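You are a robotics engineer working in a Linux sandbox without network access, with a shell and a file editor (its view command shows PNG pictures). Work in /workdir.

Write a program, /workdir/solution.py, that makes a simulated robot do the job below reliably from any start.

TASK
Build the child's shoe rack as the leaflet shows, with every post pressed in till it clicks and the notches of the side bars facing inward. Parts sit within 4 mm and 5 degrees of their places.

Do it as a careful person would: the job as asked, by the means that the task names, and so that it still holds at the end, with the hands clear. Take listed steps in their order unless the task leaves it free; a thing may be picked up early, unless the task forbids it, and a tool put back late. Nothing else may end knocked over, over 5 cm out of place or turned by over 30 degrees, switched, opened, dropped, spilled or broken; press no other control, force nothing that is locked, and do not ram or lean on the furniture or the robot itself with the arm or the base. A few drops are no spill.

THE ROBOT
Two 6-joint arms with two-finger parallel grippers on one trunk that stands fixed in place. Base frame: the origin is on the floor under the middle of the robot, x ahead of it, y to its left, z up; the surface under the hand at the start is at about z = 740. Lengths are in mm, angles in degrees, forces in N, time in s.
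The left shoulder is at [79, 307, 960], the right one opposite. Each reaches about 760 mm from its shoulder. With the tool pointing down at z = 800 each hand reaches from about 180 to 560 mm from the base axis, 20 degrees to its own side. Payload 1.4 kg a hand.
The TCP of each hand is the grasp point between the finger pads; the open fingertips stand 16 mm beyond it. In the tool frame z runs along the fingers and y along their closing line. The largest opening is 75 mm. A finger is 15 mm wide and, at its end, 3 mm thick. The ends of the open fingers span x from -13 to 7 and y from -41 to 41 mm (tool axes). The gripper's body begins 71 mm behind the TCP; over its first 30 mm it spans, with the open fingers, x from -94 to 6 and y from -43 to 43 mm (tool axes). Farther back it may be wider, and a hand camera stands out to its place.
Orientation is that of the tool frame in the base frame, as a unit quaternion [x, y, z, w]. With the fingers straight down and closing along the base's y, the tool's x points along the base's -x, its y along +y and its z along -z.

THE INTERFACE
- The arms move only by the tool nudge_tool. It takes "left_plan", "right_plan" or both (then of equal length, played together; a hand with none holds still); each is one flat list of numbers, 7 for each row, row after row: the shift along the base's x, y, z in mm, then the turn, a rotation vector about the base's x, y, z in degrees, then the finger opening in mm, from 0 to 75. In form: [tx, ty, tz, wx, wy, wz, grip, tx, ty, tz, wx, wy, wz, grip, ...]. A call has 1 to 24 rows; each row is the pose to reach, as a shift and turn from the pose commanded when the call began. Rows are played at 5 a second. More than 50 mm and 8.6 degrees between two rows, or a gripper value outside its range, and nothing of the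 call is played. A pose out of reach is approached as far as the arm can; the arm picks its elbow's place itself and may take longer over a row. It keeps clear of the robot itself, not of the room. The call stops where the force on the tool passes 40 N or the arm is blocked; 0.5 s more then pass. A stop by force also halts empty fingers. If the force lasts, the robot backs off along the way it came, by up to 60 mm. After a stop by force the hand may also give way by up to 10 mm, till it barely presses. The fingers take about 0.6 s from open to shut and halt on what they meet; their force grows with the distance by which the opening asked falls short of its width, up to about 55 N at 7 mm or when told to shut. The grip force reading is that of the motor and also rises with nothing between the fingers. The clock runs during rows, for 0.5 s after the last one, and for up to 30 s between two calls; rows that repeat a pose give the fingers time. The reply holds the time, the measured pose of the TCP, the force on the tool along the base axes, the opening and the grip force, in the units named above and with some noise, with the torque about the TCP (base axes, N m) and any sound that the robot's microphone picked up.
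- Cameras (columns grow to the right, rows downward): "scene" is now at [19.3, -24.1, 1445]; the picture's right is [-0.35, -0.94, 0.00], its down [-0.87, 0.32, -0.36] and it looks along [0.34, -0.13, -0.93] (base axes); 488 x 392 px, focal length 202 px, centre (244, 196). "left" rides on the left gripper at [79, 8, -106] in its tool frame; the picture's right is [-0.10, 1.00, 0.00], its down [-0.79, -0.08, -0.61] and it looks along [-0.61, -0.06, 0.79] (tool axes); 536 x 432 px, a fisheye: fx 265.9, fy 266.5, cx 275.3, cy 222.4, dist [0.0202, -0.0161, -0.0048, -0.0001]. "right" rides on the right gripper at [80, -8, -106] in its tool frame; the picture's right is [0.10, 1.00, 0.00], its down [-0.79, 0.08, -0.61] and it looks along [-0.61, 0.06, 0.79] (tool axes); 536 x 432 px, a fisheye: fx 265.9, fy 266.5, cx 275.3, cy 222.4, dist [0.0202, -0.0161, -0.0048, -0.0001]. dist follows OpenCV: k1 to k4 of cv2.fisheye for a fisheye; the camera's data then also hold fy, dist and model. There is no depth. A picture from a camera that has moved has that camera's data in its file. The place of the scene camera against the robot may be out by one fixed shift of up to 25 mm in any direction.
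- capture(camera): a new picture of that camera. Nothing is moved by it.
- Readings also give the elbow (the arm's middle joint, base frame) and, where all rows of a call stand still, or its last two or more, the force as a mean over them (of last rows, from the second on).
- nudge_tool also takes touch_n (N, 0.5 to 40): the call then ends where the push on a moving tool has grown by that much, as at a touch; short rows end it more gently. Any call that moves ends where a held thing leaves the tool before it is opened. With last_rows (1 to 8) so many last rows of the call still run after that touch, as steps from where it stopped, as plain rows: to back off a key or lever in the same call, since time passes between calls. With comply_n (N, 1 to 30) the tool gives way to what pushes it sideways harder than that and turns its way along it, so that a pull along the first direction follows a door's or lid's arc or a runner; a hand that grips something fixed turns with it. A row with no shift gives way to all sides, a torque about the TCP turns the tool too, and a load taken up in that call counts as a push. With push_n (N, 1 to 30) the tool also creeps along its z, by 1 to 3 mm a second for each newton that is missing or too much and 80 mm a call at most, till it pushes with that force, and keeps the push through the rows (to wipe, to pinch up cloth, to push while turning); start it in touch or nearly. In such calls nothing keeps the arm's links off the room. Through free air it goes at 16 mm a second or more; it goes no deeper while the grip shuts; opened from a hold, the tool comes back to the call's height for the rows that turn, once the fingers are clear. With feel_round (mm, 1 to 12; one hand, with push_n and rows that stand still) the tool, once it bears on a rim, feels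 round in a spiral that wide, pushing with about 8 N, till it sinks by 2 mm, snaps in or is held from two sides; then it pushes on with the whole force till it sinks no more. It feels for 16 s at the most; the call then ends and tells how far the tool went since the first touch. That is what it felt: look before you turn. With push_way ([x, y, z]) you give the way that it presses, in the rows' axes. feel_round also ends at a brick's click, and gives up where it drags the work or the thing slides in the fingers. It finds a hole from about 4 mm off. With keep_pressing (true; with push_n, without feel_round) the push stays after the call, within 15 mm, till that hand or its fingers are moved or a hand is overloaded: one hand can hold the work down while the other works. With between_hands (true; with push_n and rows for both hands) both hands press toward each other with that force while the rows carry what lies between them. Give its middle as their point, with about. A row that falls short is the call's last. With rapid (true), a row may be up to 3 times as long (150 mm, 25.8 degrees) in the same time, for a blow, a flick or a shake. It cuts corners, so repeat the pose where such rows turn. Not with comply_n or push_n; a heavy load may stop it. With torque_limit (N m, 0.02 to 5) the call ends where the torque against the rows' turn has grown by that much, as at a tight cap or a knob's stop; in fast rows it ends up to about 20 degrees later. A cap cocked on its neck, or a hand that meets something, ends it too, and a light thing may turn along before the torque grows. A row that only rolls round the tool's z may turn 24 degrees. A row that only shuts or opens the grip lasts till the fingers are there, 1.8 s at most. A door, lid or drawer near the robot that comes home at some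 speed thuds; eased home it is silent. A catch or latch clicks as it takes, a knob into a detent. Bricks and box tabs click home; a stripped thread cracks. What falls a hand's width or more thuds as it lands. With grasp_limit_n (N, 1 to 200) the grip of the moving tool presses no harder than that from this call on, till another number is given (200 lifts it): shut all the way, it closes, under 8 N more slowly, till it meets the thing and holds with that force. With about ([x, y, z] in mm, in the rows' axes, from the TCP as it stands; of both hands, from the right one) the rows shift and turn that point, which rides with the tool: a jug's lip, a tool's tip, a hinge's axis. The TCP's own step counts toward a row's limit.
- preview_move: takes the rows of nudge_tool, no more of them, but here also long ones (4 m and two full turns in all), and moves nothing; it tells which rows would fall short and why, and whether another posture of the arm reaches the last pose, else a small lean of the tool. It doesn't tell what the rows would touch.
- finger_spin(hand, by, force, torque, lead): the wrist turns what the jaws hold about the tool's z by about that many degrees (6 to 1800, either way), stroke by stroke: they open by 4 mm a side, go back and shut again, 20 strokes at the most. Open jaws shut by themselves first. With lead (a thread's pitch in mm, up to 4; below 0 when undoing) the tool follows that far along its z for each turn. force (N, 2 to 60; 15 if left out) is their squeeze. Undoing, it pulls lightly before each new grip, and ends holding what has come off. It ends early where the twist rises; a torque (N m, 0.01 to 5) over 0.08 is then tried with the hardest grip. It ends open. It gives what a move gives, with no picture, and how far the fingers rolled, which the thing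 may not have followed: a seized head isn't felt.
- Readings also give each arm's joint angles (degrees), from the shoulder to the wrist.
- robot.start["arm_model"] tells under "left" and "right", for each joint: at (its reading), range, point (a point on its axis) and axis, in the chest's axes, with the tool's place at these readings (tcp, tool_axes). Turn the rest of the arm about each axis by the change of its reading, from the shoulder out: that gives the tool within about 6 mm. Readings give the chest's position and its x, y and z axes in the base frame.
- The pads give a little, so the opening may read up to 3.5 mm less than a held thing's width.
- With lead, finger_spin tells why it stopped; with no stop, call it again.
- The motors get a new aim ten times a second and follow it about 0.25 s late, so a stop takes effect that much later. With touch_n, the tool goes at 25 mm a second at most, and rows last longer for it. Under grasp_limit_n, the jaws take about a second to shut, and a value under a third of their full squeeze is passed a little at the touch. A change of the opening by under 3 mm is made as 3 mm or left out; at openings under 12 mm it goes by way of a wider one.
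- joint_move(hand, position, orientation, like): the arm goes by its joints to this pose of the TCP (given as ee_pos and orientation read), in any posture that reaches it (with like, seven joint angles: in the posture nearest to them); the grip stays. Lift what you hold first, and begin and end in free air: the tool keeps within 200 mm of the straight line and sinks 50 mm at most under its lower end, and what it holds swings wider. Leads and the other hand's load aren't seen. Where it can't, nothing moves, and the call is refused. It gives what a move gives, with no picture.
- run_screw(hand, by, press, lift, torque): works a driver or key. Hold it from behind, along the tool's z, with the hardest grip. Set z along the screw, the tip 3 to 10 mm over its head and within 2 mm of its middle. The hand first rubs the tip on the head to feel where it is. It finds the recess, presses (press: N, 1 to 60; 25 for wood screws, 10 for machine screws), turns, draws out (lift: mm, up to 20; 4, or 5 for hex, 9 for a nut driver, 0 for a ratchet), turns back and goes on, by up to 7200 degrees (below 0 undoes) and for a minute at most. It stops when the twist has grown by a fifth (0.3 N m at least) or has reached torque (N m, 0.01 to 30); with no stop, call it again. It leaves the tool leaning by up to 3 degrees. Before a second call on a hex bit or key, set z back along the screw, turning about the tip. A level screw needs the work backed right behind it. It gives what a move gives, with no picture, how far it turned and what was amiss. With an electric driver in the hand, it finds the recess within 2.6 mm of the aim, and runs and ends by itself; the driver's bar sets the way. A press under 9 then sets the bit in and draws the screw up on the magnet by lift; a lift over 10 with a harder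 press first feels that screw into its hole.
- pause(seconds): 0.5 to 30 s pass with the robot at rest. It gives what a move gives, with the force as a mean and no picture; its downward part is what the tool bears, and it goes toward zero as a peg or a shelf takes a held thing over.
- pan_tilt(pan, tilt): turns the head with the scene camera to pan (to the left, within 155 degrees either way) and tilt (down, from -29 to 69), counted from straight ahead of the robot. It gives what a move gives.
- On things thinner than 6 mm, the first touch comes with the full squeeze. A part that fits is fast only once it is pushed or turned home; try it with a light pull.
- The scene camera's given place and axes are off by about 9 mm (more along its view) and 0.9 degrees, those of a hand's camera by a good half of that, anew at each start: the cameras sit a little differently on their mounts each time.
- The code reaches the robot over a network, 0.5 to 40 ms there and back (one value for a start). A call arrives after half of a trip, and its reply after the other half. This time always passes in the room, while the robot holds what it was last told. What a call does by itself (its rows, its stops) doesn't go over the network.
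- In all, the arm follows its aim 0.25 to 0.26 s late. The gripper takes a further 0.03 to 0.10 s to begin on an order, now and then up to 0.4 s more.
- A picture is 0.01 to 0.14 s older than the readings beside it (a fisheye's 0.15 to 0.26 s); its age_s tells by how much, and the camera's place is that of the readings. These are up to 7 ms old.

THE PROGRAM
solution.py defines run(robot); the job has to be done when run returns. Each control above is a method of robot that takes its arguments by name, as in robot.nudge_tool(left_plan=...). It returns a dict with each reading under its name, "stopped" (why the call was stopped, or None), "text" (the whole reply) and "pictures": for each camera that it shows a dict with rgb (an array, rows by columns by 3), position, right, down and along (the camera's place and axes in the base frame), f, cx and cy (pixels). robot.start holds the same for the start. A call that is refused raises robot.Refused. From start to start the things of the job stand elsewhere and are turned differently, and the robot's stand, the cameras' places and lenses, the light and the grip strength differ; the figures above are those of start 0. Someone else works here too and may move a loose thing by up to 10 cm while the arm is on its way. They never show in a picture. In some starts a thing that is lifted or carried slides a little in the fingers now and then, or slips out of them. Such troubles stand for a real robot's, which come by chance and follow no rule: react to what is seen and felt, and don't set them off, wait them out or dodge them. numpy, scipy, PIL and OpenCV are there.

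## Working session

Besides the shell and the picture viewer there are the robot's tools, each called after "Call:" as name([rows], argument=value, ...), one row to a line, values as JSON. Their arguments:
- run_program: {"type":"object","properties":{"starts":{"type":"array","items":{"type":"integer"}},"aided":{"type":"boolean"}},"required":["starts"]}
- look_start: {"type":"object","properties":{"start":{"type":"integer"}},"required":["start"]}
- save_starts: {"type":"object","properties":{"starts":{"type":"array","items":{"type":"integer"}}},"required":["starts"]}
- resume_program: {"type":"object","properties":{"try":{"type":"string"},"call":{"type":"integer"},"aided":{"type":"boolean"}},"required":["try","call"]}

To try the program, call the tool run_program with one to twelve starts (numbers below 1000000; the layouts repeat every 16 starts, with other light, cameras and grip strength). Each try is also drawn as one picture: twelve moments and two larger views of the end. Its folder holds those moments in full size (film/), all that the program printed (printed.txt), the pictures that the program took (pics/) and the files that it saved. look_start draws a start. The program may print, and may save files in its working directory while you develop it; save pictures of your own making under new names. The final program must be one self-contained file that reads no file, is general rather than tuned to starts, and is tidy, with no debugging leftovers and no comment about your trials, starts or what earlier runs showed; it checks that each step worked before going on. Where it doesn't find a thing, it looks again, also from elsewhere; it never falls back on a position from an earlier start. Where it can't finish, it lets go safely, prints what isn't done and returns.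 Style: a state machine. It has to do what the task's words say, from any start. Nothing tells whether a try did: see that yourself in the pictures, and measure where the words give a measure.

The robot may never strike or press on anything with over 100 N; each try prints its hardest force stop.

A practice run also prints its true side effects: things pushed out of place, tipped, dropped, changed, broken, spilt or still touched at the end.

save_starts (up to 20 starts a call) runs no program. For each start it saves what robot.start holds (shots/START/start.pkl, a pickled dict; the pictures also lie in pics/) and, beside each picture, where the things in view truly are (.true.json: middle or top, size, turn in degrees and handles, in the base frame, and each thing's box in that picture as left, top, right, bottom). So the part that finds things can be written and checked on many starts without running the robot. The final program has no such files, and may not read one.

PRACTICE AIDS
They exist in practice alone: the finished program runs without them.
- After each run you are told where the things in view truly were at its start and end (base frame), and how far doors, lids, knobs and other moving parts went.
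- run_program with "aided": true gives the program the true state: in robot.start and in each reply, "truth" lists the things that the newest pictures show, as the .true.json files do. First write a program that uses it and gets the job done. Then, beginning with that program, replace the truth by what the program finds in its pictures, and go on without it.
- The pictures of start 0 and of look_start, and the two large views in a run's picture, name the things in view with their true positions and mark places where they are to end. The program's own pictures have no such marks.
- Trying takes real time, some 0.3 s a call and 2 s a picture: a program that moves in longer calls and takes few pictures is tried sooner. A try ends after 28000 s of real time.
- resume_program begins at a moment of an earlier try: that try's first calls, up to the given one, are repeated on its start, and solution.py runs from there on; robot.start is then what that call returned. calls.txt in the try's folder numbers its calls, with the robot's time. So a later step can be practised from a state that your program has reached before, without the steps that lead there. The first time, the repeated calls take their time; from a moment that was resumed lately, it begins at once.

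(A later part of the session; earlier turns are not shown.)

```bash
cd /workdir; cat src/h_job.py
```

```text
# ---------------------------------------------------------------- the job

FORCES = {POST: (16, 20, 24, 28), MIDDLE_BAR: (10,), TOP_BAR: (10,), RAIL: (4,)}
RAIL_ENTRY = turn("y", -90) @ at(6.5 - RAIL.length / 2, 0, 3) @ turn("y", -3) @ at(RAIL.length / 2) @ turn("y", 90)
PECKS = np.vstack([0 * UP, 3 * RING[[0, 12, 4, 16, 8, 20]]])


class Seat:
    """Where a part belongs on the shelf, and how deep it goes in. It is done once a click or a look has borne that out."""

    def __init__(self, name, kind, T, depth):
        self.name, self.kind, self.pose, self.depth = name, kind, T, depth
        self.part, self.done, self.doubtful = None, False, False
        self.tries = self.presses = self.relays = self.checks = self.troubles = 0

    def empty(self):
        self.part, self.done, self.doubtful, self.presses = None, False, False, 0


def leaflet():
    """The steps of the leaflet, each a list of seats. The shelf's x points to the robot's left, its y toward the robot."""
    steps = []
    for storey, (level, bar) in enumerate((("lower", MIDDLE_BAR), ("upper", TOP_BAR))):
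        up = at(0, 0, storey * STOREY)
        sides, rows = (("left", 1), ("right", -1)), (("far", -1), ("middle", 0), ("near", 1))
        steps.append([Seat(f"{level} {row} {side} post", POST, up @ at(x * SOCKET_X, y * SOCKET_Y, POST_MIDDLE), 18)
                      for row, y in rows if y for side, x in sides])
        steps.append([Seat(f"{side} {bar.name}", bar, up @ at(x * SOCKET_X, 0, BAR_FOOT) @ turn("z", 90 + 90 * x), 18)
                      for side, x in sides])
        steps.append([Seat(f"{level} {row} rail", RAIL, up @ at(0, y * NOTCH_PITCH, RAIL_MIDDLE) @ turn("y", 90), 15)
                      for row, y in rows])
    return steps


def feet(kind, T):
    """The lower end of an upright part, or both ends of a level one."""
    ends = apply(T, kind.ends)
    return ends[ends[:, 2] < ends[:, 2].min() + 50]


class Job:
    """The state machine. Each state is a method that returns the name of the next, or raises Trouble."""

    PATIENCE = 10
    PARKS = {"left": tool([300, 470, 1020], 35, 10), "right": tool([300, -470, 1020], -35, 10)}

    def __init__(self, robot):
        self.robot, self.belief, self.arms = robot, Belief(robot.start), {}
        self.room, self.sight = Room(self.belief), Sight(self.belief)
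        self.planner = Planner(self.belief, self.room, self.sight, robot.start)
        for hand in HANDS:
            self.arms[hand] = Arm(robot, hand, self.belief, self.arms)
            self.sight.find_fingers(hand, [View(hand, robot.start["pictures"][hand])])
        self.steps = leaflet()
        self.seat, self.move, self.later_seat, self.stowed = self.steps[0][0], None, None, []
        self.zones, self.reviews, self.way_back = {}, [], None

    def run(self, state="survey"):
        while state:
            try:
                state = getattr(self, state)()
            except Exception as trouble:
                print(f"{self.seat.name}, {state}: {trouble}")
                if state == "finish":
                    return
                if state in ("pick", "hand_over", "set_down", "fit", "lay"):
                    self.planner.shun(self.move, 6 if isinstance(trouble, (NoWay, Bump)) else 1)
                if state == "pick" and isinstance(trouble, Bump) and not (self.move.part.hand or self.move.part.base):
                    self.write_off(self.move.part)
                if state in ("fit", "lay", "secure", "press") and not isinstance(trouble, NoWay):
                    self.belief.shelf.misses = max(self.belief.shelf.misses, 1)
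                self.seat.troubles += 1
                state = "finish" if self.seat.troubles > self.PATIENCE else "recover"

    # Getting about.

    def claim(self, hand, T, force=0):
        """The room that an arm needs at T; to press, it has to aim far below."""
        kin = self.belief.kin[hand]
        q = kin.inverse(T)
        bend = self.arms[hand].bend(q, T[:3, 3], -force * UP)
        return self.room.body(hand, q + np.outer([0, 0.35, 0.7, 1.05], bend), 40, self.belief.held(hand)).reshape(-1, 4)

    def reach(self, hand, T, opening=None, way=None, claim=None):
        """Takes a hand to T, exactly if the way in is given. The other hand makes room, also for what is claimed."""
        belief, arm, other = self.belief, self.arms[hand], OTHER[hand]
        q = arm.kin.inverse(T)
        if arm.kin.margin(q) < 1:
            raise NoWay("a pose is out of reach")
        width = max(arm.width, opening or 0)
        may_park = not belief.held(other) and norm(between(belief.tool(other), self.PARKS[other])[:3]) > 60
        needed = np.vstack([self.claim(hand, T)] + ([] if claim is None else [claim]))
        crowded = may_park and ball_gaps(needed, self.room.body(other, belief.angles(other), WIDE)) < 40
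        vias = None if crowded else self.room.route(hand, q, width)
        if vias is None and may_park and T is not self.PARKS[hand]:
            self.reach(other, self.PARKS[other])
        if vias is None:
            vias = self.room.route(hand, q, width)
        if vias is None:
            raise NoWay(f"the {hand} arm finds no free way")
        if opening:
            arm.opening = opening
        if way is None:
            arm.travel([*vias, q])
        else:
            arm.settle(T, way, vias)
        self.check_load(hand)

    def write_off(self, part):
        """The part is not where it was believed to be: it will have to be looked for."""
        for seat in itertools.chain(*self.steps):
            if seat.part is part:
                seat.empty()
        self.belief.lose(part)

    def check_load(self, hand):
        part = self.belief.held(hand)
        if part and self.arms[hand].width < part.kind.width - 7:
            self.write_off(part)
            raise Trouble(f"the {part.kind.name} has slipped out of the fingers")

    def let_go(self, move, way):
        arm = self.arms[move.hand]
        arm.grip(move.opening)
        arm.withdraw(-way, HOVER)

    # Looking.

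    def look(self, hand):
        """Takes a picture, corrects the belief by it, and looks in it for whatever is missing or has been moved."""
        belief = self.belief
        self.arms[hand].wait()
        view = self.sight.view(hand, self.robot.capture(camera=hand)["pictures"][hand])
        self.sight.follow_known(view)
        self.sight.discover(view, (self.room.window - 480, self.room.window + 10))
        for thing in belief.known():
            patience = 1 if thing.kind is RAIL and not thing.seen else 3
            if thing.misses >= patience and thing.kind.width and not (thing.built or thing.hand):
                self.write_off(thing)
        if self.room.low is not None:
            self.room.take_stock()
        return view

    def look_at(self, hand, points, distance, **wishes):
        T = self.planner.lookout(hand, points, distance, **wishes)
        if T is None:
            return None
        try:
            self.reach(hand, T, WIDE)
        except NoWay:
            return None
        return self.look(hand)

    def look_over(self, hand, zone):
        """Looks at a patch of the table, each time from another side."""
        points = np.array([[min(zone[0] + x, self.room.window), zone[1] + y, TABLE + 20]
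                           for x in (-110, 0, 110) for y in (-110, 0, 110)])
        view = self.look_at(hand, points, 330, unlike=self.zones[zone])
        self.zones[zone].append(self.belief.camera(hand)[:3, 3])
        return view

    def misfit(self, part, place):
        """From each foot of a part to where it belongs."""
        gaps = feet(part.kind, place)[None] - feet(part.kind, self.belief.where(part))[:, None]
        return gaps[np.arange(len(gaps)), norm(gaps).argmin(1)]

    def unsure(self, part, axes=slice(0, 2)):
        """How well the feet of a part are known against the shelf, in mm: sideways unless other axes are named."""
        T = self.belief.where(part)
        doubt = self.belief.doubt(part, self.belief.thing_moves(self.belief.shelf))
        return max(np.sqrt(np.diag(carried(doubt, T, at(*foot)))[axes].sum()) for foot in feet(part.kind, T))

    def watch(self, hand, part, **wishes):
        """The hand looks at the feet of a post or bar, and at what bears them.

        It does so from the side, along the jaws if the part is held; but from above at a bar that may sit askew.
        """
        T = self.belief.where(part)
        across = self.belief.tool(part.hand)[:3, 1] if part.hand else T[:3, 0]
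        if part.kind in BARS and self.unsure(part) > 2.5:
            across = 2 * UP
        rises, distance = ((-25, 0, 15), 210) if part.kind is POST else ((-100, -25, 0, 15), 240)
        points = np.vstack([feet(part.kind, T) + rise * UP for rise in rises])
        return self.look_at(hand, points, distance, across=across, part=part, **wishes)

    def find_ends(self, hand, rail):
        """A rail that lies about is looked at from close above, till it is known where it ends."""
        eyes = []
        for way in (1, -1, 1, -1):
            if rail.pose is not None and self.unsure(rail) > 3:
                points = apply(rail.pose, np.outer(RAIL.length / 2 + np.array([-60, -30, 0, 20]), way * UP))
                self.look_at(hand, points, 190, across=2 * UP, unlike=eyes, part=rail)
                eyes.append(self.belief.camera(hand)[:3, 3])
        if rail.pose is not None and self.unsure(rail) > 6 + 2 * self.seat.troubles:
            self.write_off(rail)
        if rail.pose is None:
            raise Trouble("the ends of the rail are not to be seen")

    def poll_rails(self, seats):
        """For both halves of the rail in each seat, the sum of what views from several sides say for and against it."""
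        belief, eyes, votes = self.belief, [], np.zeros((len(seats), 2))
        for rise, hand in itertools.product((0.9, 0.65, 2.5, 1.2), HANDS):
            halves = [[apply(belief.shelf.pose @ seat.pose, np.outer([50, 140], way)) for way in (UP, -UP)] for seat in seats]
            points = np.array(halves)[(votes > -0.5) & (votes < 0.1)].reshape(-1, 3)
            if not len(points):
                break
            view = self.look_at(hand, points, 250, across=3 * unit(belief.shelf.pose[:3, 1] + rise * UP), unlike=eyes)
            eyes.append(belief.camera(hand)[:3, 3])
            if view and not belief.shelf.misses:
                votes += [self.sight.vote_on_rail(view, seat.part, belief.shelf.pose @ seat.pose) for seat in seats]
        return votes

    # Taking hold.

    def take_hold(self, move):
        """Comes up to a part, looks whether it still is where it was, and grips it."""
        belief, arm, part = self.belief, self.arms[move.hand], move.part
        way = way_in(move.action, move.tool)
        T = moved_with(part.kind, move.place, belief.where(part), move.tool)
        claim = self.claim(move.hand, T, FORCES[part.kind][-1] * (move.action == "press"))
        self.reach(move.hand, shifted(T, -HOVER * way), move.opening, way, claim)
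        if not part.base:
            self.belief.unsettle(part)
        seen = part.seen
        self.look(move.hand)
        if part.pose is not None and part.seen == seen and (part.misses or not part.built):
            self.reach(move.hand, shifted(T, -(HOVER + 35) * way), way=way)
            self.look(move.hand)
        if part.pose is None or part.misses:
            if part.pose is not None and not part.hand and not self.belief.shelf.misses:
                self.write_off(part)
            raise Trouble(f"the {part.kind.name} is not where it was")
        before, T = T, moved_with(part.kind, move.place, belief.where(part), move.tool)
        if norm(between(before, T) * [1, 1, 1, 60, 60, 60]) > 22:
            raise Trouble(f"the {part.kind.name} has been moved")
        for _ in range(3):
            arm.settle(T, way)
            if norm(between(belief.tool(move.hand), T)[:3]) < 2.5:
                break
        arm.grip(0)
        if not -3.6 < self.spare_width(move.hand, part) < 4.5 + 2 * self.seat.troubles:
            self.let_go(move, way)
            if not part.hand:
                self.write_off(part)
            raise Trouble(f"the fingers have not closed on the {part.kind.name} as expected")

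    def spare_width(self, hand, part):
        """How much wider the jaws stand than the part is believed to be between them."""
        across = np.abs(self.belief.tool(hand)[:3, 1] @ self.belief.where(part)[:3, :3])
        return self.arms[hand].width - (part.kind.width if part.kind.round or across[0] > across[2] else BAR_HEIGHT)

    def lay_in_jaws(self, part):
        """The jaws have squared the part up, unless their opening shows that it sits askew."""
        if self.spare_width(part.hand, part) < -0.3:
            self.belief.clamp(part)
        else:
            self.belief.loosen(part, self.belief.tool(part.hand), spread(2.5, 4))
            self.look(part.hand)

    # Putting in.

    def goal(self, place, shift):
        """The pose of the hand that brings its part to a shifted place, both given in the shelf's axes."""
        move, place = self.move, self.belief.shelf.pose @ shifted(place, shift)
        return moved_with(move.part.kind, move.tool @ move.part.pose, place, move.tool)

    def come_over(self, place):
        """Brings the held part over its seat and looks at the rack from that hand. Returns the room that the arm needs."""
        move, seat = self.move, self.seat
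        claim = self.claim(move.hand, self.goal(seat.pose, 0), FORCES[seat.kind][-1])
        self.reach(move.hand, self.goal(place, (seat.depth + 28) * UP), way=-UP, claim=claim)
        if seat.tries:
            self.lay_in_jaws(move.part)
        self.belief.unsettle(move.part)
        self.belief.unsettle(self.belief.shelf, 0.4)
        self.look(move.hand)
        return claim

    def check_goal(self):
        move, T = self.move, self.goal(self.seat.pose, 0)
        if self.belief.shelf.misses:
            raise Trouble("the shelf is not where it was")
        cost = self.planner.rate(move.hand, T[None], move.opening, "fit", move.part)[0]
        if norm(between(move.tool, T)[:3]) > 25 or np.isinf(cost):
            raise Trouble(f"the {move.part.kind.name} or the shelf has moved")

    def hover(self, place, height, good, lined_up=False):
        """Settles at a height over a place till the held part is in line with it, to about so many mm."""
        hand, part = self.move.hand, self.move.part
        for again in range(4):
            off = norm(self.misfit(part, self.belief.shelf.pose @ place)[:, :2]).max()
            if (again or lined_up) and off < good + 0.15 * again:
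                break
            self.arms[hand].settle(self.goal(place, height * UP), -UP)
            self.check_load(hand)

    def height(self, place=None):
        """How far the held part is above its seat, or another place on the shelf, on the whole."""
        return -self.misfit(self.move.part, self.belief.shelf.pose @ (self.seat.pose if place is None else place))[:, 2].mean()
< truncated lines 300-430 >
...r, and the part and hand for it."""
        if self.room.low is None:
            return "survey"
        if self.belief.shelf.misses:
            return "review"
        if any(self.belief.held(hand) for hand in HANDS):
            return "carry"
        seats = next((left for left in ([s for s in step if not s.done] for step in self.steps) if left), None)
        if not seats:
            return "finish"
        self.seat = min(seats, key=lambda seat: (seat.part is None) != (seat.kind is RAIL))
        self.planner.venture(self.seat.troubles)
        if any(t.pose is None and t.searches < 2 for t in self.belief.things):
            return "search"
        if self.seat.part:
            return {POST: "press", RAIL: "check_rails"}.get(self.seat.kind, "check_bar")
        self.later_seat, self.move = self.rescue() or (None, None)
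        if self.move:
            return "pick"
        parts = self.loose(self.seat.kind)
        parts = [part for part in parts if part.base is self.belief.shelf] or parts
        if not parts:
            return "search"
        surcharges = self.planner.standing_aside(parts, self.loose(MIDDLE_BAR)) if self.seat.kind is POST else None
        self.seat, self.move = self.planner.pick(parts, seats if self.seat.kind in BARS else [self.seat], surcharges)[0]
        if np.isinf(self.move.cost):
            if any(t.pose is None for t in self.belief.of(self.seat.kind)):
                return "search"
            raise Trouble(f"no hand can bring a {self.seat.kind.name} there")
        return "pick"

    def review(self):
        """Looks at the shelf from above, where it may have been pushed."""
        shelf = self.belief.shelf
        free = [hand for hand in HANDS if not self.belief.held(hand)]
        hand = free[len(self.reviews) % len(free)]
        self.belief.unsettle(shelf, 2)
        points = apply(shelf.pose, [(1.2 * x, 1.5 * y, 20) for x, y in SOCKETS + [(0, 0)]])
        self.look_at(hand, points, 350, unlike=self.reviews[-4:])
        self.reviews.append(self.belief.camera(hand)[:3, 3])
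        if shelf.misses:
            raise Trouble("the shelf is not where it was")
        return "choose"

    def search(self):
        """Looks over the table for a missing part, first where it was last seen."""
        part = min((t for t in self.belief.things if t.pose is None), key=lambda t: t.searches)
        part.searches += 1
        self.seat.troubles += part.searches % 4 == 0
        if self.seat.troubles > self.PATIENCE:
            raise Trouble(f"no {self.seat.kind.name} is to be found")
        self.zones.setdefault(tuple(part.last_seen), [])
        zone = min(self.zones, key=lambda z: norm(z - part.last_seen) + 130 * len(self.zones[z]))
        self.look_over("left" if zone[1] + 30 * (-1) ** part.searches > 0 else "right", zone)
        return "choose"

    def pick(self):
        move = self.move
        if move.part.kind is RAIL and not move.part.base:
            self.find_ends(move.hand, move.part)
        self.take_hold(move)
        store = move.part.base
        way_back = move._replace(action="set_down", place=move.part.pose, tool=self.belief.tool(move.hand))
        self.way_back = None if store is self.belief.shelf else way_back
        self.belief.hand_to(move.part, move.hand)
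        if store:
            self.belief.unsettle(store, 0.6)
        self.arms[move.hand].withdraw(UP, HOVER)
        self.check_load(move.hand)
        self.lay_in_jaws(move.part)
        return "carry"

    def carry(self):
        part = next(self.belief.held(hand) for hand in HANDS if self.belief.held(hand))
        if part.kind is self.seat.kind:
            self.move = self.planner.carry(part, self.seat)
        else:
            self.move = self.planner.stow(part, self.later_seat, self.future_of(part.kind)[1])
        if np.isinf(self.move.cost):
            self.lay_aside(part)
            raise Trouble(f"the {part.kind.name} is held so that it can't be fitted")
        self.seat.relays += self.move.action != "fit"
        if self.seat.relays > 6:
            self.seat.relays -= 3
            raise Trouble(f"the {part.kind.name} is passed on again and again")
        return "lay" if self.move.action == "fit" and part.kind is RAIL else self.move.action

    def hand_over(self):
        move, part = self.move, self.move.part
        self.reach(move.hand, move.tool)
        self.belief.unsettle(part)
        self.look(move.hand)
        self.take_hold(move.partner)
        self.belief.hand_to(part, move.partner.hand)
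        self.let_go(move, way_in("meet", move.tool))
        self.check_load(move.partner.hand)
        self.lay_in_jaws(part)
        return "carry"

    def set_down(self):
        """Stands a bar on the table, or lays a rail back where it was, to take it anew."""
        belief, move, part = self.belief, self.move, self.move.part
        self.reach(move.hand, shifted(move.tool, HOVER * UP), way=-UP, claim=self.claim(move.hand, move.tool))
        self.belief.unsettle(part)
        self.look(move.hand)
        T = shifted(move.place @ inv(part.pose), -UP)
        if part.kind in BARS and self.room.clearance(move.hand, belief.kin[move.hand].inverse(T), move.opening) < -4:
            raise Trouble("the bar has slid in the fingers")
        self.arms[move.hand].settle(T, -UP)
        noise = carried(spread([2, 2, 0.2], [0.2, 0.2, 2]), at(*move.place[:3, 3]), move.place)
        belief.put(part, move.place, noise, belief.shelf)
        part.base = None
        self.let_go(move, way_in("pick", move.tool))
        return "choose"

    def fit(self):
        """Lines the held post or bar up over its seat by both cameras, and lowers it in; if need be, a little aside."""
        move, seat, part = self.move, self.seat, self.move.part
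        claim, watcher, eyes = self.come_over(seat.pose), OTHER[move.hand], []
        for _ in range(3):
            seen = part.seen
            self.watch(watcher, part, unlike=eyes, avoid=claim)
            eyes.append(self.belief.camera(watcher)[:3, 3])
            if part.seen > seen and self.unsure(part) < 1.6 and self.unsure(part, [2]) < 3:
                break
        if self.unsure(part) > 2.8 + 0.5 * seat.troubles:
            raise Trouble(f"the {part.kind.name} and its seat are not seen well enough")
        self.check_goal()
        height = seat.depth + np.clip(4 + 2 * self.unsure(part, [2]), 7, 15)
        self.hover(seat.pose, height, 1.0)
        self.belief.unsettle(part, 0.3)
        self.look(move.hand)
        self.look(watcher)
        self.arms[move.hand].take_clicks()
        seat.tries += 1
        for peck in PECKS if part.kind is POST else [0.6 * PECKS[max(seat.tries - 2, 0) % len(PECKS)]]:
            self.hover(shifted(seat.pose, peck), height, 1.0, not peck.any())
            if self.lower(shifted(seat.pose, peck), height):
                return "secure"
            if part.kind in BARS:
                self.level_out()
            self.arms[move.hand].withdraw(UP, height - self.height() + 8)
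            self.belief.unsettle(part, 0.5)
            self.look(watcher)
        raise Trouble(f"the {part.kind.name} doesn't go in")

    def lay(self):
        """A rail goes in with one end first and slides to the back of that notch; then it is levelled and centred.

        One that touches too early, or stays too high, has slid in the fingers: it is laid back and taken anew.
        """
        seat, arm = self.seat, self.arms[self.move.hand]
        may_return = self.way_back and self.way_back.hand == arm.hand and seat.tries % 5 < 3
        place = shifted(seat.pose, [0, (0, 0, 0, 3, -3)[seat.tries % 5], 0])
        entry, height = place @ RAIL_ENTRY, seat.depth + 11
        self.come_over(entry)
        self.check_goal()
        self.hover(entry, height, 2.0)
        seat.tries += 1
        arm.glide(self.goal(entry, -0.5 * UP), -UP, height, 4.5)
        if self.height(entry) < 4 + seat.tries or not may_return:
            arm.shove(self.goal(entry, [-12, 0, 0]))
            arm.shove(self.goal(place, [-4, 0, -2]))
            if self.height() < 11:
                touch = (inv(self.belief.shelf.pose) @ self.belief.where(self.move.part) - place)[0, 3]
                arm.shove(self.goal(place, [touch + 2.8, 0, 2]))
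                return "secure"
        if not may_return:
            raise Trouble("the rail doesn't go in")
        arm.withdraw(UP, HOVER)
        self.move = self.way_back
        return "set_down"

    def secure(self):
        """The part is in its seat: it is pressed home, and the hand lets go."""
        belief, move, seat, part = self.belief, self.move, self.seat, self.move.part
        if part.kind is not RAIL:
            self.push_home(move.hand)
        if part.kind is POST and not seat.done and (seat.tries < 3 or not self.is_seen_in()):
            seat.empty()
            belief.unsettle(part, 2)
            raise Trouble("the post hasn't clicked")
        belief.put(part, belief.shelf.pose @ seat.pose, SEATED, belief.shelf)
        seat.part, part.built, part.odds = part, True, np.array([9.0, 0, 0, 0])
        self.planner.shunned.clear()
        self.let_go(move, way_in("pick", move.tool))
        belief.unsettle(belief.shelf, 1 if part.kind is RAIL else 0.5)
        return "choose"

    def press(self):
        """Takes hold of a post that has not clicked, or of a bar that stands too high, and presses it again."""
        seat = self.seat
        if seat.presses >= (5 if seat.kind is POST else 3):
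            seat.done = seat.doubtful = True
            return "choose"
        move = self.move = self.planner.easiest(seat.part, "press")
        if np.isinf(move.cost):
            raise Trouble("no hand can press it")
        self.take_hold(move)
        self.push_home(move.hand)
        if not seat.done:
            self.planner.shun(move, 4)
        self.let_go(move, -UP)
        return "choose"

    def check_bar(self):
        """Measures whether a bar has sunk all the way onto both its posts."""
        belief, seat, bar = self.belief, self.seat, self.seat.part
        belief.put(bar, belief.shelf.pose @ seat.pose, spread([1, 1, 4], [2, 1, 0.5]), belief.shelf)
        watcher, eyes = OTHER[self.move.hand], []
        self.look(watcher)
        for hand in (watcher, OTHER[watcher], watcher):
            heights = -self.misfit(bar, belief.shelf.pose @ seat.pose)[:, 2]
            if bar.misses or self.unsure(bar, [2]) > 1.5 or heights.max() > 3 or heights.min() < -6:
                self.watch(hand, bar, unlike=eyes)
                eyes.append(belief.camera(hand)[:3, 3])
        if bar.misses > 2 and not belief.shelf.misses:
            self.write_off(bar)
            raise Trouble(f"the {bar.kind.name} is not on its posts")
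        if heights.min() < -6:
            belief.loosen(bar, bar.pose @ at(*bar.kind.ends[heights.argmax()]), spread(1, [2, 3, 7]))
            bar.built = False
            seat.empty()
            for hand in HANDS:
                self.watch(hand, bar)
            raise Trouble(f"the {bar.kind.name} hangs on one post")
        if heights.max() > 3:
            return "press"
        belief.put(bar, belief.shelf.pose @ seat.pose, SEATED, belief.shelf)
        seat.done = True
        return "choose"

    def check_rails(self):
        """Looks whether the rails lie in their notches. One that rides on a bar, or is gone, is to be laid anew."""
        belief = self.belief
        seats = [seat for step in self.steps if self.seat in step for seat in step if not seat.done]
        astray = []
        for seat, (left, right) in zip(seats, self.poll_rails(seats) < -0.35):
            seat.checks += 1
            seat.done, seat.doubtful = not (left or right) or seat.checks > 3, left or right
            if not seat.done:
                lean, rail = int(left) - int(right), seat.part
                place = shifted(seat.pose, [4 * lean, 0, 12 - 5 * abs(lean)]) @ turn("y", -2.5 * lean)
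                belief.put(rail, belief.shelf.pose @ place, spread([2.5, 5, 2], [1.8, 1, 0.1]), belief.shelf)
                rail.built = False
                seat.empty()
                astray.append(seat)
        if astray:
            self.seat = astray[0]
            for hand in HANDS:
                self.look(hand)
            raise Trouble("the rail doesn't lie in its notches")
        return "choose"

    def recover(self):
        """Frees the hands from wherever they are, so that the job can be planned anew."""
        for hand, arm in self.arms.items():
            self.check_load(hand)
            part = self.belief.held(hand)
            if not part and not 0 < arm.opening < arm.width + 6:
                arm.grip(arm.opening or max(36, arm.width + 20))
            gap = self.room.clearance(hand, self.belief.angles(hand), arm.width, part)
            if gap < 10:
                near_other = gap < self.room.clearance(hand, self.belief.angles(hand), arm.width, part, alone=True)
                with contextlib.suppress(Trouble):
                    arm.withdraw(-self.belief.tool(hand)[:3, 2] if near_other else UP, 45)
        return "choose"

    def lay_aside(self, part):
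        """Lowers a held part onto a free place on the table, and lets go."""
        hand, room = part.hand, self.room
        kin = self.belief.kin[hand]
        for x, y, azimuth, tilt in self.planner.random.uniform([*room.low, -90, 0], [*room.high, 90, 45], (400, 4)):
            T = tool([x, y, TABLE], azimuth, tilt)
            balls = np.vstack([moved_balls(T @ part.pose, part.kind.balls), moved_balls(T, hand_balls(40)[0])])
            T = shifted(T, (TABLE + 2 - np.min(balls[:, 2] - balls[:, 3])) * UP)
            q = kin.inverse(np.array([shifted(T, rise * UP) for rise in (0, 15, HOVER)]))
            if kin.margin(q).min() > 8 and room.clearance(hand, q[1:], 40, part, alone=True).min() > 14:
                self.reach(hand, shifted(T, HOVER * UP), way=-UP, claim=self.claim(hand, T))
                self.arms[hand].settle(T, -UP)
                self.write_off(part)
                self.let_go(Move(0, "set_down", hand, part, None, T, 40), -UP)
                return

    def finish(self):
        """Puts down what is still held, takes the hands away and says what is not done."""
        for hand in HANDS:
            try:
                self.recover()
                if self.belief.held(hand):
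                    self.lay_aside(self.belief.held(hand))
                self.reach(hand, self.PARKS[hand])
            except Trouble as trouble:
                print(f"the {hand} hand is not parked: {trouble}")
        missing = [seat.name + " (in, but perhaps not home)" * bool(seat.part)
                   for step in self.steps for seat in step if seat.doubtful or not seat.done]
        print("Not done: " + ", ".join(missing) if missing else "The rack is built.")


def run(robot):
    Job(robot).run()
```

```bash
cd /workdir; sed -n 298,432p src/h_job.py; cat src/f_arm.py
```

```text
        """How far the held part is above its seat, or another place on the shelf, on the whole."""
        return -self.misfit(self.move.part, self.belief.shelf.pose @ (self.seat.pose if place is None else place))[:, 2].mean()

    def lower(self, place, height):
        """Lowers the held part from a height into its seat; whether it went in. A post first feels for its socket."""
        arm, seat = self.arms[self.move.hand], self.seat
        if seat.kind is POST:
            arm.glide(self.goal(place, (seat.depth - 10) * UP), -UP, height - seat.depth + 10, 4.5)
            height = seat.depth - 10
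            if self.height() > height + 5:
                return False
        arm.glide(self.goal(place, -0.5 * UP), -UP, height, 4.5)
        if seat.kind is POST:
            return arm.clicks or self.height() < 7
        return self.is_seen_in() or self.push_on(8) or seat.tries > 2 and self.push_on(13)

    def push_on(self, force):
        """Pushes a bar that has caught on its way down the posts; whether that brings it home."""
        belief, arm = self.belief, self.arms[self.move.hand]
        gaps = self.misfit(self.move.part, belief.shelf.pose @ self.seat.pose)
        if belief.shelf.misses or norm(gaps[:, :2]).max() > 6 or np.ptp(gaps[:, 2]) > 8:
            return False
        arm.press(arm.q, belief.tool(arm.hand)[:3, 3], force)
        arm.relax(arm.q)
        return self.is_seen_in()

    def level_out(self):
        """A bar that has tipped on one post would wedge if it were pulled straight up; so its low end is lifted first."""
        heights = -self.misfit(self.move.part, self.belief.shelf.pose @ self.seat.pose)[:, 2]
        if 4 < np.ptp(heights) < 25 and not self.belief.shelf.misses:
            self.arms[self.move.hand].shove(self.goal(self.seat.pose, (heights.max() + 3) * UP))

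    def is_seen_in(self):
        """Whether the held part has sunk into its seat; it may have tipped or missed, which only a picture tells."""
        belief, part = self.belief, self.move.part
        belief.jolt(part.hand)
        belief.unsettle(part, 0.6)
        belief.unsettle(belief.shelf, 0.4)
        self.look(OTHER[part.hand])
        belief.jolt(part.hand)
        gaps = self.misfit(part, belief.shelf.pose @ self.seat.pose) * ([3, 3, 1] if part.kind is POST else [0.65, 0.65, 1])
        return norm(gaps).max() < 7.5 and not belief.shelf.misses

    def push_home(self, hand):
        """Presses a post ever harder till it clicks; a bar only needs a light push."""
        arm, seat = self.arms[hand], self.seat
        q, seat.presses = arm.q, seat.presses + 1
        try:
            for force in FORCES[seat.kind]:
                if not arm.clicks:
                    arm.press(q, self.belief.tool(hand)[:3, 3], force)
        except Trouble as trouble:
            print(f"{seat.name}: {trouble}")
        seat.done = arm.take_clicks() > 0 and seat.kind is POST
        self.belief.unsettle(self.belief.shelf, 0.7)
        try:
            arm.relax(q)
        except Trouble:
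            with contextlib.suppress(Trouble):
                self.reach(OTHER[hand], self.PARKS[OTHER[hand]])
            with contextlib.suppress(Trouble):
                arm.relax(q)

    # Thinking ahead.

    def future_of(self, kind):
        """The seats for a kind of bar; and which seats will be filled, and which loose kinds used up, by its turn."""
        step = next(i for i, step in enumerate(self.steps) if step[0].kind is kind)
        filled = [seat for seat in itertools.chain(*self.steps[:step]) if not seat.part]
        return self.steps[step], (filled, (POST, MIDDLE_BAR) if kind is TOP_BAR else ())

    def loose(self, *kinds):
        return [t for t in self.belief.of(*kinds) if t.pose is not None and not t.built]

    def rescue(self):
        """A seat and a move that takes up its bar ahead of its turn, or None.

        A bar is moved if the growing rack would put it out of reach, or if, once its posts are in,
        it would have to be set down and taken anew.
        """
        for kind in BARS:
            bars, (seats, future) = self.loose(kind), self.future_of(kind)
            due = future[0] == self.steps[self.steps.index(seats) - 1]
            with self.room.foreseen(*future):
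                later = [self.planner.easiest(bar, "pick").cost for bar in bars if future[0]]
            urgent = [bar for bar, cost in zip(bars, later) if self.stowed.count(bar) < 3
                      and (due or cost > self.planner.easiest(bar, "pick").cost + 5)]
            with self.room.foreseen(*future):
                plans = self.planner.pick(bars, seats) if urgent else ()
            for seat, plan in plans:
                if plan.part in urgent and plan.cost > self.planner.CHEAP:
                    move = self.planner.stow(plan.part, seat, future)
                    if move.cost < plan.cost + (1.5 if due else -3):
                        self.stowed.append(plan.part)
                        return seat, move
        return None

    # The states.

    def survey(self):
        """Finds the shelf from the head, then the other things and the arms' errors from the hands."""
        belief, room = self.belief, self.room
        for hand in HANDS:
            self.reach(hand, self.PARKS[hand], WIDE)
        for head in (None, (0, 58), (-15, 66), (15, 50)):
            if head:
                self.robot.pan_tilt(pan=head[0], tilt=head[1])
            overview = self.sight.view("scene", self.robot.capture(camera="scene")["pictures"]["scene"])
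            self.sight.discover(overview, (150, 700))
            if belief.shelf.pose is not None:
                break
        else:
            raise Trouble("the shelf is not to be seen")
        room.window, room.leaflet_end = self.sight.back_of_table(overview) + [-15, 15]
        x, y = belief.shelf.pose[:2, 3]
        zones = [(x, y + 130), (x - 90, y + 330), (x + 100, y + 330), (x, y - 130), (x - 60, y - 330), (x + 60, y - 330),
                 (x, y + 500), (x - 130, y), (x + 130, y)]
        self.zones = {zone: [] for zone in zones}
        for hand, tour in (("left", zones[:3]), ("right", zones[3:6])):
            views = [view for view in (self.look_over(hand, zone) for zone in tour) if view]
            if not views or not self.sight.find_fingers(hand, views):
                raise Trouble(f"the {hand} camera doesn't make out its fingers")
        for zone in zones[6:] + zones[:3]:
            if len(belief.known()) < len(KIT):
                self.look_over("left" if zone[1] >= y else "right", zone)
        if any(store.pose is None for store in belief.of(*STORES)):
            raise Trouble("the post block or the rail holder is not to be seen")
        room.window, room.leaflet_end = self.sight.back_of_table(overview) + [-8, 8]
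        room.take_stock()
        return "choose"

    def choose(self):
        """Picks the next seat in the leaflet's order, and the part and hand for it."""
        if self.room.low is None:
            return "survey"
# ---------------------------------------------------------------- driving an arm

class Arm:
    """One soft arm. Each joint stops short of its aim by a band of friction, and each call blurs the aim a little.

    A small Kalman filter keeps track of the aim's error (a twist), the bands' widths and their middles.
    """

    STIFFNESS = np.array([80, 80, 80, 10, 10, 10]) * 1000.0
    FRICTION = np.array([0.3, 0.45, 1.05, 1.3, 1.0, 0.75]) * DEG
    PLAY_TAKEN = np.array([0.15, 0.6, 0.5, 0.6, 0.5, 0.4]) * DEG
    LEAST_RUN = np.array([0.4, 0.8, 0.8, 1, 1, 1]) * DEG
    RUN_UP = 18.0

    def __init__(self, robot, hand, belief, arms):
        self.robot, self.hand, self.belief, self.arms = robot, hand, belief, arms
        self.kin = belief.kin[hand]
        self.friction, self.middle = self.FRICTION.copy(), np.zeros(6)
        self.P = np.diag(np.r_[np.zeros(6), 0.25 * self.FRICTION, 0.12 * self.FRICTION] ** 2)
        self.sides, self.opening, self.clicks, self.creeping = np.ones(6), WIDE, 0, False
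        self.read(robot.start)
        self.restart()
        belief.moved(hand, self.q, np.zeros(6), self.width)

    def read(self, reply):
        """Takes the joint angles, sharpened by the finer reading of the tool's pose."""
        q = np.array(reply[self.hand + "_joint angles"])[JOINTS] * DEG
        T = pose(Rotation.from_quat(reply[self.hand + "_orientation"]).as_matrix(), reply[self.hand + "_ee_pos"])
        weights = np.array([10, 10, 10, 1000, 1000, 1000.0])
        A = self.kin.jacobian(q, T[:3, 3]) * weights[:, None]
        miss = weights * between(self.kin.forward(q), T)
        self.q = q + np.linalg.solve(A.T @ A + np.eye(6) / (0.03 * DEG) ** 2, A.T @ miss)
        self.width = reply[self.hand + "_grip_width"]

    def take_clicks(self):
        clicks, self.clicks = self.clicks, 0
        return clicks

    def restart(self):
        """After a stop, and at the start, the arm aims at about where it is."""
        self.aim = self.q.copy()
        self.P[:6, :6] += spread(6, 1.5)

    # From the wanted readings to the aims.

    def band(self, q):
        return self.friction + np.eye(6)[1] * 0.085 * DEG * abs(self.kin.weight_torque(q)[1])

    def bend(self, q, point, force):
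        """How far the joints give when the tool exerts a force at a point."""
        return force @ self.kin.jacobian(q, point)[:3] / self.STIFFNESS

    def rest(self, q):
        """The aim that keeps the joints at q in the middle of their bands."""
        load = self.belief.held(self.hand)
        if not load:
            return q + self.middle
        return q + self.middle + self.bend(q, (self.kin.forward(q) @ load.pose)[:3, 3], load.kind.weight * UP)

    def aim_for(self, q, sides):
        return self.rest(q) + sides * self.band(q)

    def reading_for(self, q, sides):
        """The readings at which the joints truly stand at q."""
        if not np.isfinite(q).all():
            raise Trouble("a pose is out of reach")
        return q - self.belief.joint_error(self.hand, q, sides)

    def direction(self, start, end):
        """The side toward which each joint goes; one that hardly moves keeps its side."""
        return np.where(np.abs(end - start) > 0.12 * DEG, np.sign(end - start), self.sides)

    # Playing them.

    def play(self, aims, blur=None):
        """Moves through the aims. With blur, how exactly a joint ends at its band's edge, the filter learns from it."""
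        began, aims = self.q, np.clip(aims, *(self.kin.limits + [0.5 * DEG, -0.5 * DEG]).T)
        rows = [row for start, end in zip([self.aim, *aims], aims) for row in self.steps(start, end)]
        for i in range(0, len(rows), 24):
            self.send(rows[i:i + 24])
        if blur:
            self.learn(began, rows, blur)
        self.belief.moved(self.hand, self.q, self.lean(), self.width)

    def steps(self, start, end):
        """The fewest even steps from one aim to another that a row may take."""
        for count in itertools.count(int(np.abs(end - start).max() / DEG / 7) + 1):
            rows = np.linspace(start, end, count + 1)
            T = self.kin.forward(rows)
            turns = norm(logm(T[1:, :3, :3] @ np.swapaxes(T[:-1, :3, :3], 1, 2)))
            if norm(np.diff(T[:, :3, 3], axis=0)).max() < 40 and turns.max() < 7.5 * DEG:
                return rows[1:]

    def lean(self):
        return np.clip((self.aim - self.rest(self.q)) / self.PLAY_TAKEN, -1, 1)

    def send(self, rows):
        here = self.kin.forward(self.aim)
        plan = [np.r_[between(here, T) / [1, 1, 1, DEG, DEG, DEG], self.opening] for T in self.kin.forward(np.array(rows))]
        plan = {self.hand + "_plan": np.ravel(plan).tolist()}
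        try:
            if np.abs(np.array(rows) - self.aim).max() > 15 * DEG and "short" in self.robot.preview_move(**plan)["text"]:
                raise NoWay("the robot would not follow the way")
            reply = self.robot.nudge_tool(**plan)
        except self.robot.Refused as refusal:
            raise Trouble(f"a move was refused: {refusal}") from refusal
        short = re.search(r"out of reach[^\n]*?row (\d+)", reply["text"])
        self.aim, self.creeping = rows[int(short[1]) - 1 if short else -1], True
        self.P[:6, :6] += spread(10, 2.5) if short else spread(0.35, 0.08)
        self.heed(reply)
        if short:
            raise Trouble("a move fell short")

    def wait(self):
        """An arm goes on creeping for a moment after a move, and a picture is older than its readings."""
        if any(arm.creeping for arm in self.arms.values()):
            self.heed(self.robot.pause(seconds=0.5))
        for arm in self.arms.values():
            arm.creeping = False

    def heed(self, reply):
        self.clicks += sum(len(re.findall("snap|click", line)) for line in reply["text"].splitlines() if "heard" in line)
        for arm in self.arms.values():
            arm.read(reply)
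            if reply["stopped"]:
                arm.restart()
            self.belief.moved(arm.hand, arm.q, self.belief.lean[arm.hand], arm.width)
        if reply["stopped"]:
            raise (Trouble if "left the tool" in reply["stopped"] else Bump)(reply["stopped"])

    def learn(self, q, rows, blur):
        """Compares how far the joints lag behind their aim with what was expected."""
        band, offset, run = self.band(self.q), self.rest(self.q) - self.q, np.zeros(6)
        for aim in rows:
            step = np.clip(q, aim - offset - band, aim - offset + band) - q
            q, run = q + step, np.where(step * run < 0, 0, run) + step
        lag = self.aim - offset - self.q
        driven = (np.abs(run) > 0.25 * DEG) & ((self.aim - offset - q) * np.sign(run) > 0.9 * band)
        sides = np.where(driven, np.sign(run), np.sign(lag) * (np.abs(lag) > band))
        surprise = np.where(sides != 0, lag - sides * band, 0)
        T = self.kin.forward(self.q)
        J = self.kin.jacobian(self.q, T[:3, 3])
        J = np.linalg.inv(np.vstack([J[:3], T[:3, :3].T @ J[3:]]))
        if np.abs(surprise).max() > 1.5 * DEG:
            self.P[:6, :6] += spread(15, 4)
        H = np.hstack([-J, np.diag(sides), np.eye(6)])
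        noise = J @ spread(0.45, 0.05) @ J.T + np.diag(np.where(sides != 0, blur * self.FRICTION, 10 * DEG) ** 2)
        gain = self.P @ H.T @ np.linalg.inv(H @ self.P @ H.T + noise)
        step = gain @ surprise
        self.P -= gain @ H @ self.P
        self.P[6:, 6:] += np.diag(np.tile(0.015 * self.FRICTION, 2) ** 2)
        self.aim = self.aim + J @ step[:6]
        self.friction, self.middle = self.friction + step[6:12], self.middle + step[12:]

    # Kinds of move.

    def leg(self, start, goal):
        """Aims for a quick move from one true posture to another."""
        self.sides = self.direction(start, goal)
        first, last = (self.aim_for(self.reading_for(q, self.sides), self.sides) for q in (start, goal))
        return [first + 0.1 * (last - first), last, last]

    def legs(self, postures):
        postures = [self.belief.angles(self.hand), *postures]
        return [aim for start, goal in zip(postures, postures[1:]) for aim in self.leg(start, goal)]

    def travel(self, postures):
        aims = self.legs(postures)
        self.play(aims + aims[-1:], 0.3)

    def settle(self, T, way, vias=()):
        """Comes to rest exactly at T: each joint makes its last run from a known side, as for going on along the way."""
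        goal, before = self.kin.inverse(np.array([T, shifted(T, -self.RUN_UP * way)]))
        sides = self.direction(before, goal)
        lead = sides * np.maximum(np.abs(np.nan_to_num(goal - before)), self.LEAST_RUN)
        end = self.reading_for(goal, sides)
        aims = self.legs([*vias, goal - lead])[:-2]
        aims += [self.aim_for(end - lead, self.sides)] * 2
        self.sides = sides
        self.play(aims + [self.aim_for(end - k * lead, sides) for k in (2 / 3, 1 / 3, 0, 0, 0)], 0.08)

    def glide(self, T, way, length, step=8.0, blur=None):
        """Goes in a straight line along the way, for the given length, to T."""
        left = np.linspace(length, 0, int(length / step) + 2)
        postures = self.kin.inverse(np.array([shifted(T, -d * way) for d in left]))
        sides = self.sides = self.direction(postures[0], postures[-1])
        aims = []
        for q in postures[1:]:
            q = self.reading_for(q, sides)
            aims.append(np.where((q - self.q) * sides > 0.03 * DEG, self.aim_for(q, sides), self.aim_for(self.q, 0.6 * sides)))
        self.play(aims + aims[-1:], blur)

    def withdraw(self, way, length):
        """Backs off in a straight line, as far as the arm reaches; once more if it has stayed well short."""
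        start, lengths = self.belief.tool(self.hand), np.linspace(0, length, 7)
        reached = self.kin.margin(self.kin.inverse(np.array([shifted(start, d * way) for d in lengths])), 9) > 0
        length = lengths[np.cumprod(reached).sum() - 1] * reached[0]
        for _ in range(2):
            left = length - between(start, self.belief.tool(self.hand))[:3] @ way
            if left > 10:
                self.glide(shifted(start, length * way), way, left, 12, 0.3)

    def shove(self, T):
        """Makes for T, and leans on whatever holds the hand back."""
        first, last, _ = self.legs([self.kin.inverse(T)])
        self.play([*np.linspace(first, last, 4), last])

    def press(self, q, point, force):
        """Pushes straight down at a point, from the readings q at which the push is nil."""
        bend, band = self.bend(q, point, -force * UP), self.band(q)
        aim = q + self.middle + bend + np.clip(2 * bend / band, -1, 1) * band
        self.play([self.aim + k * (aim - self.aim) for k in (0.25, 0.5, 0.75, 1, 1, 1)])

    def relax(self, q):
        aim = q + self.middle
        self.play([self.aim + k * (aim - self.aim) for k in (1 / 3, 2 / 3, 1, 1)])

    def grip(self, opening):
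        self.opening = opening
        self.play([self.aim] * 2)
        if self.width < opening - 6:
            self.play([self.aim] * 4)
```

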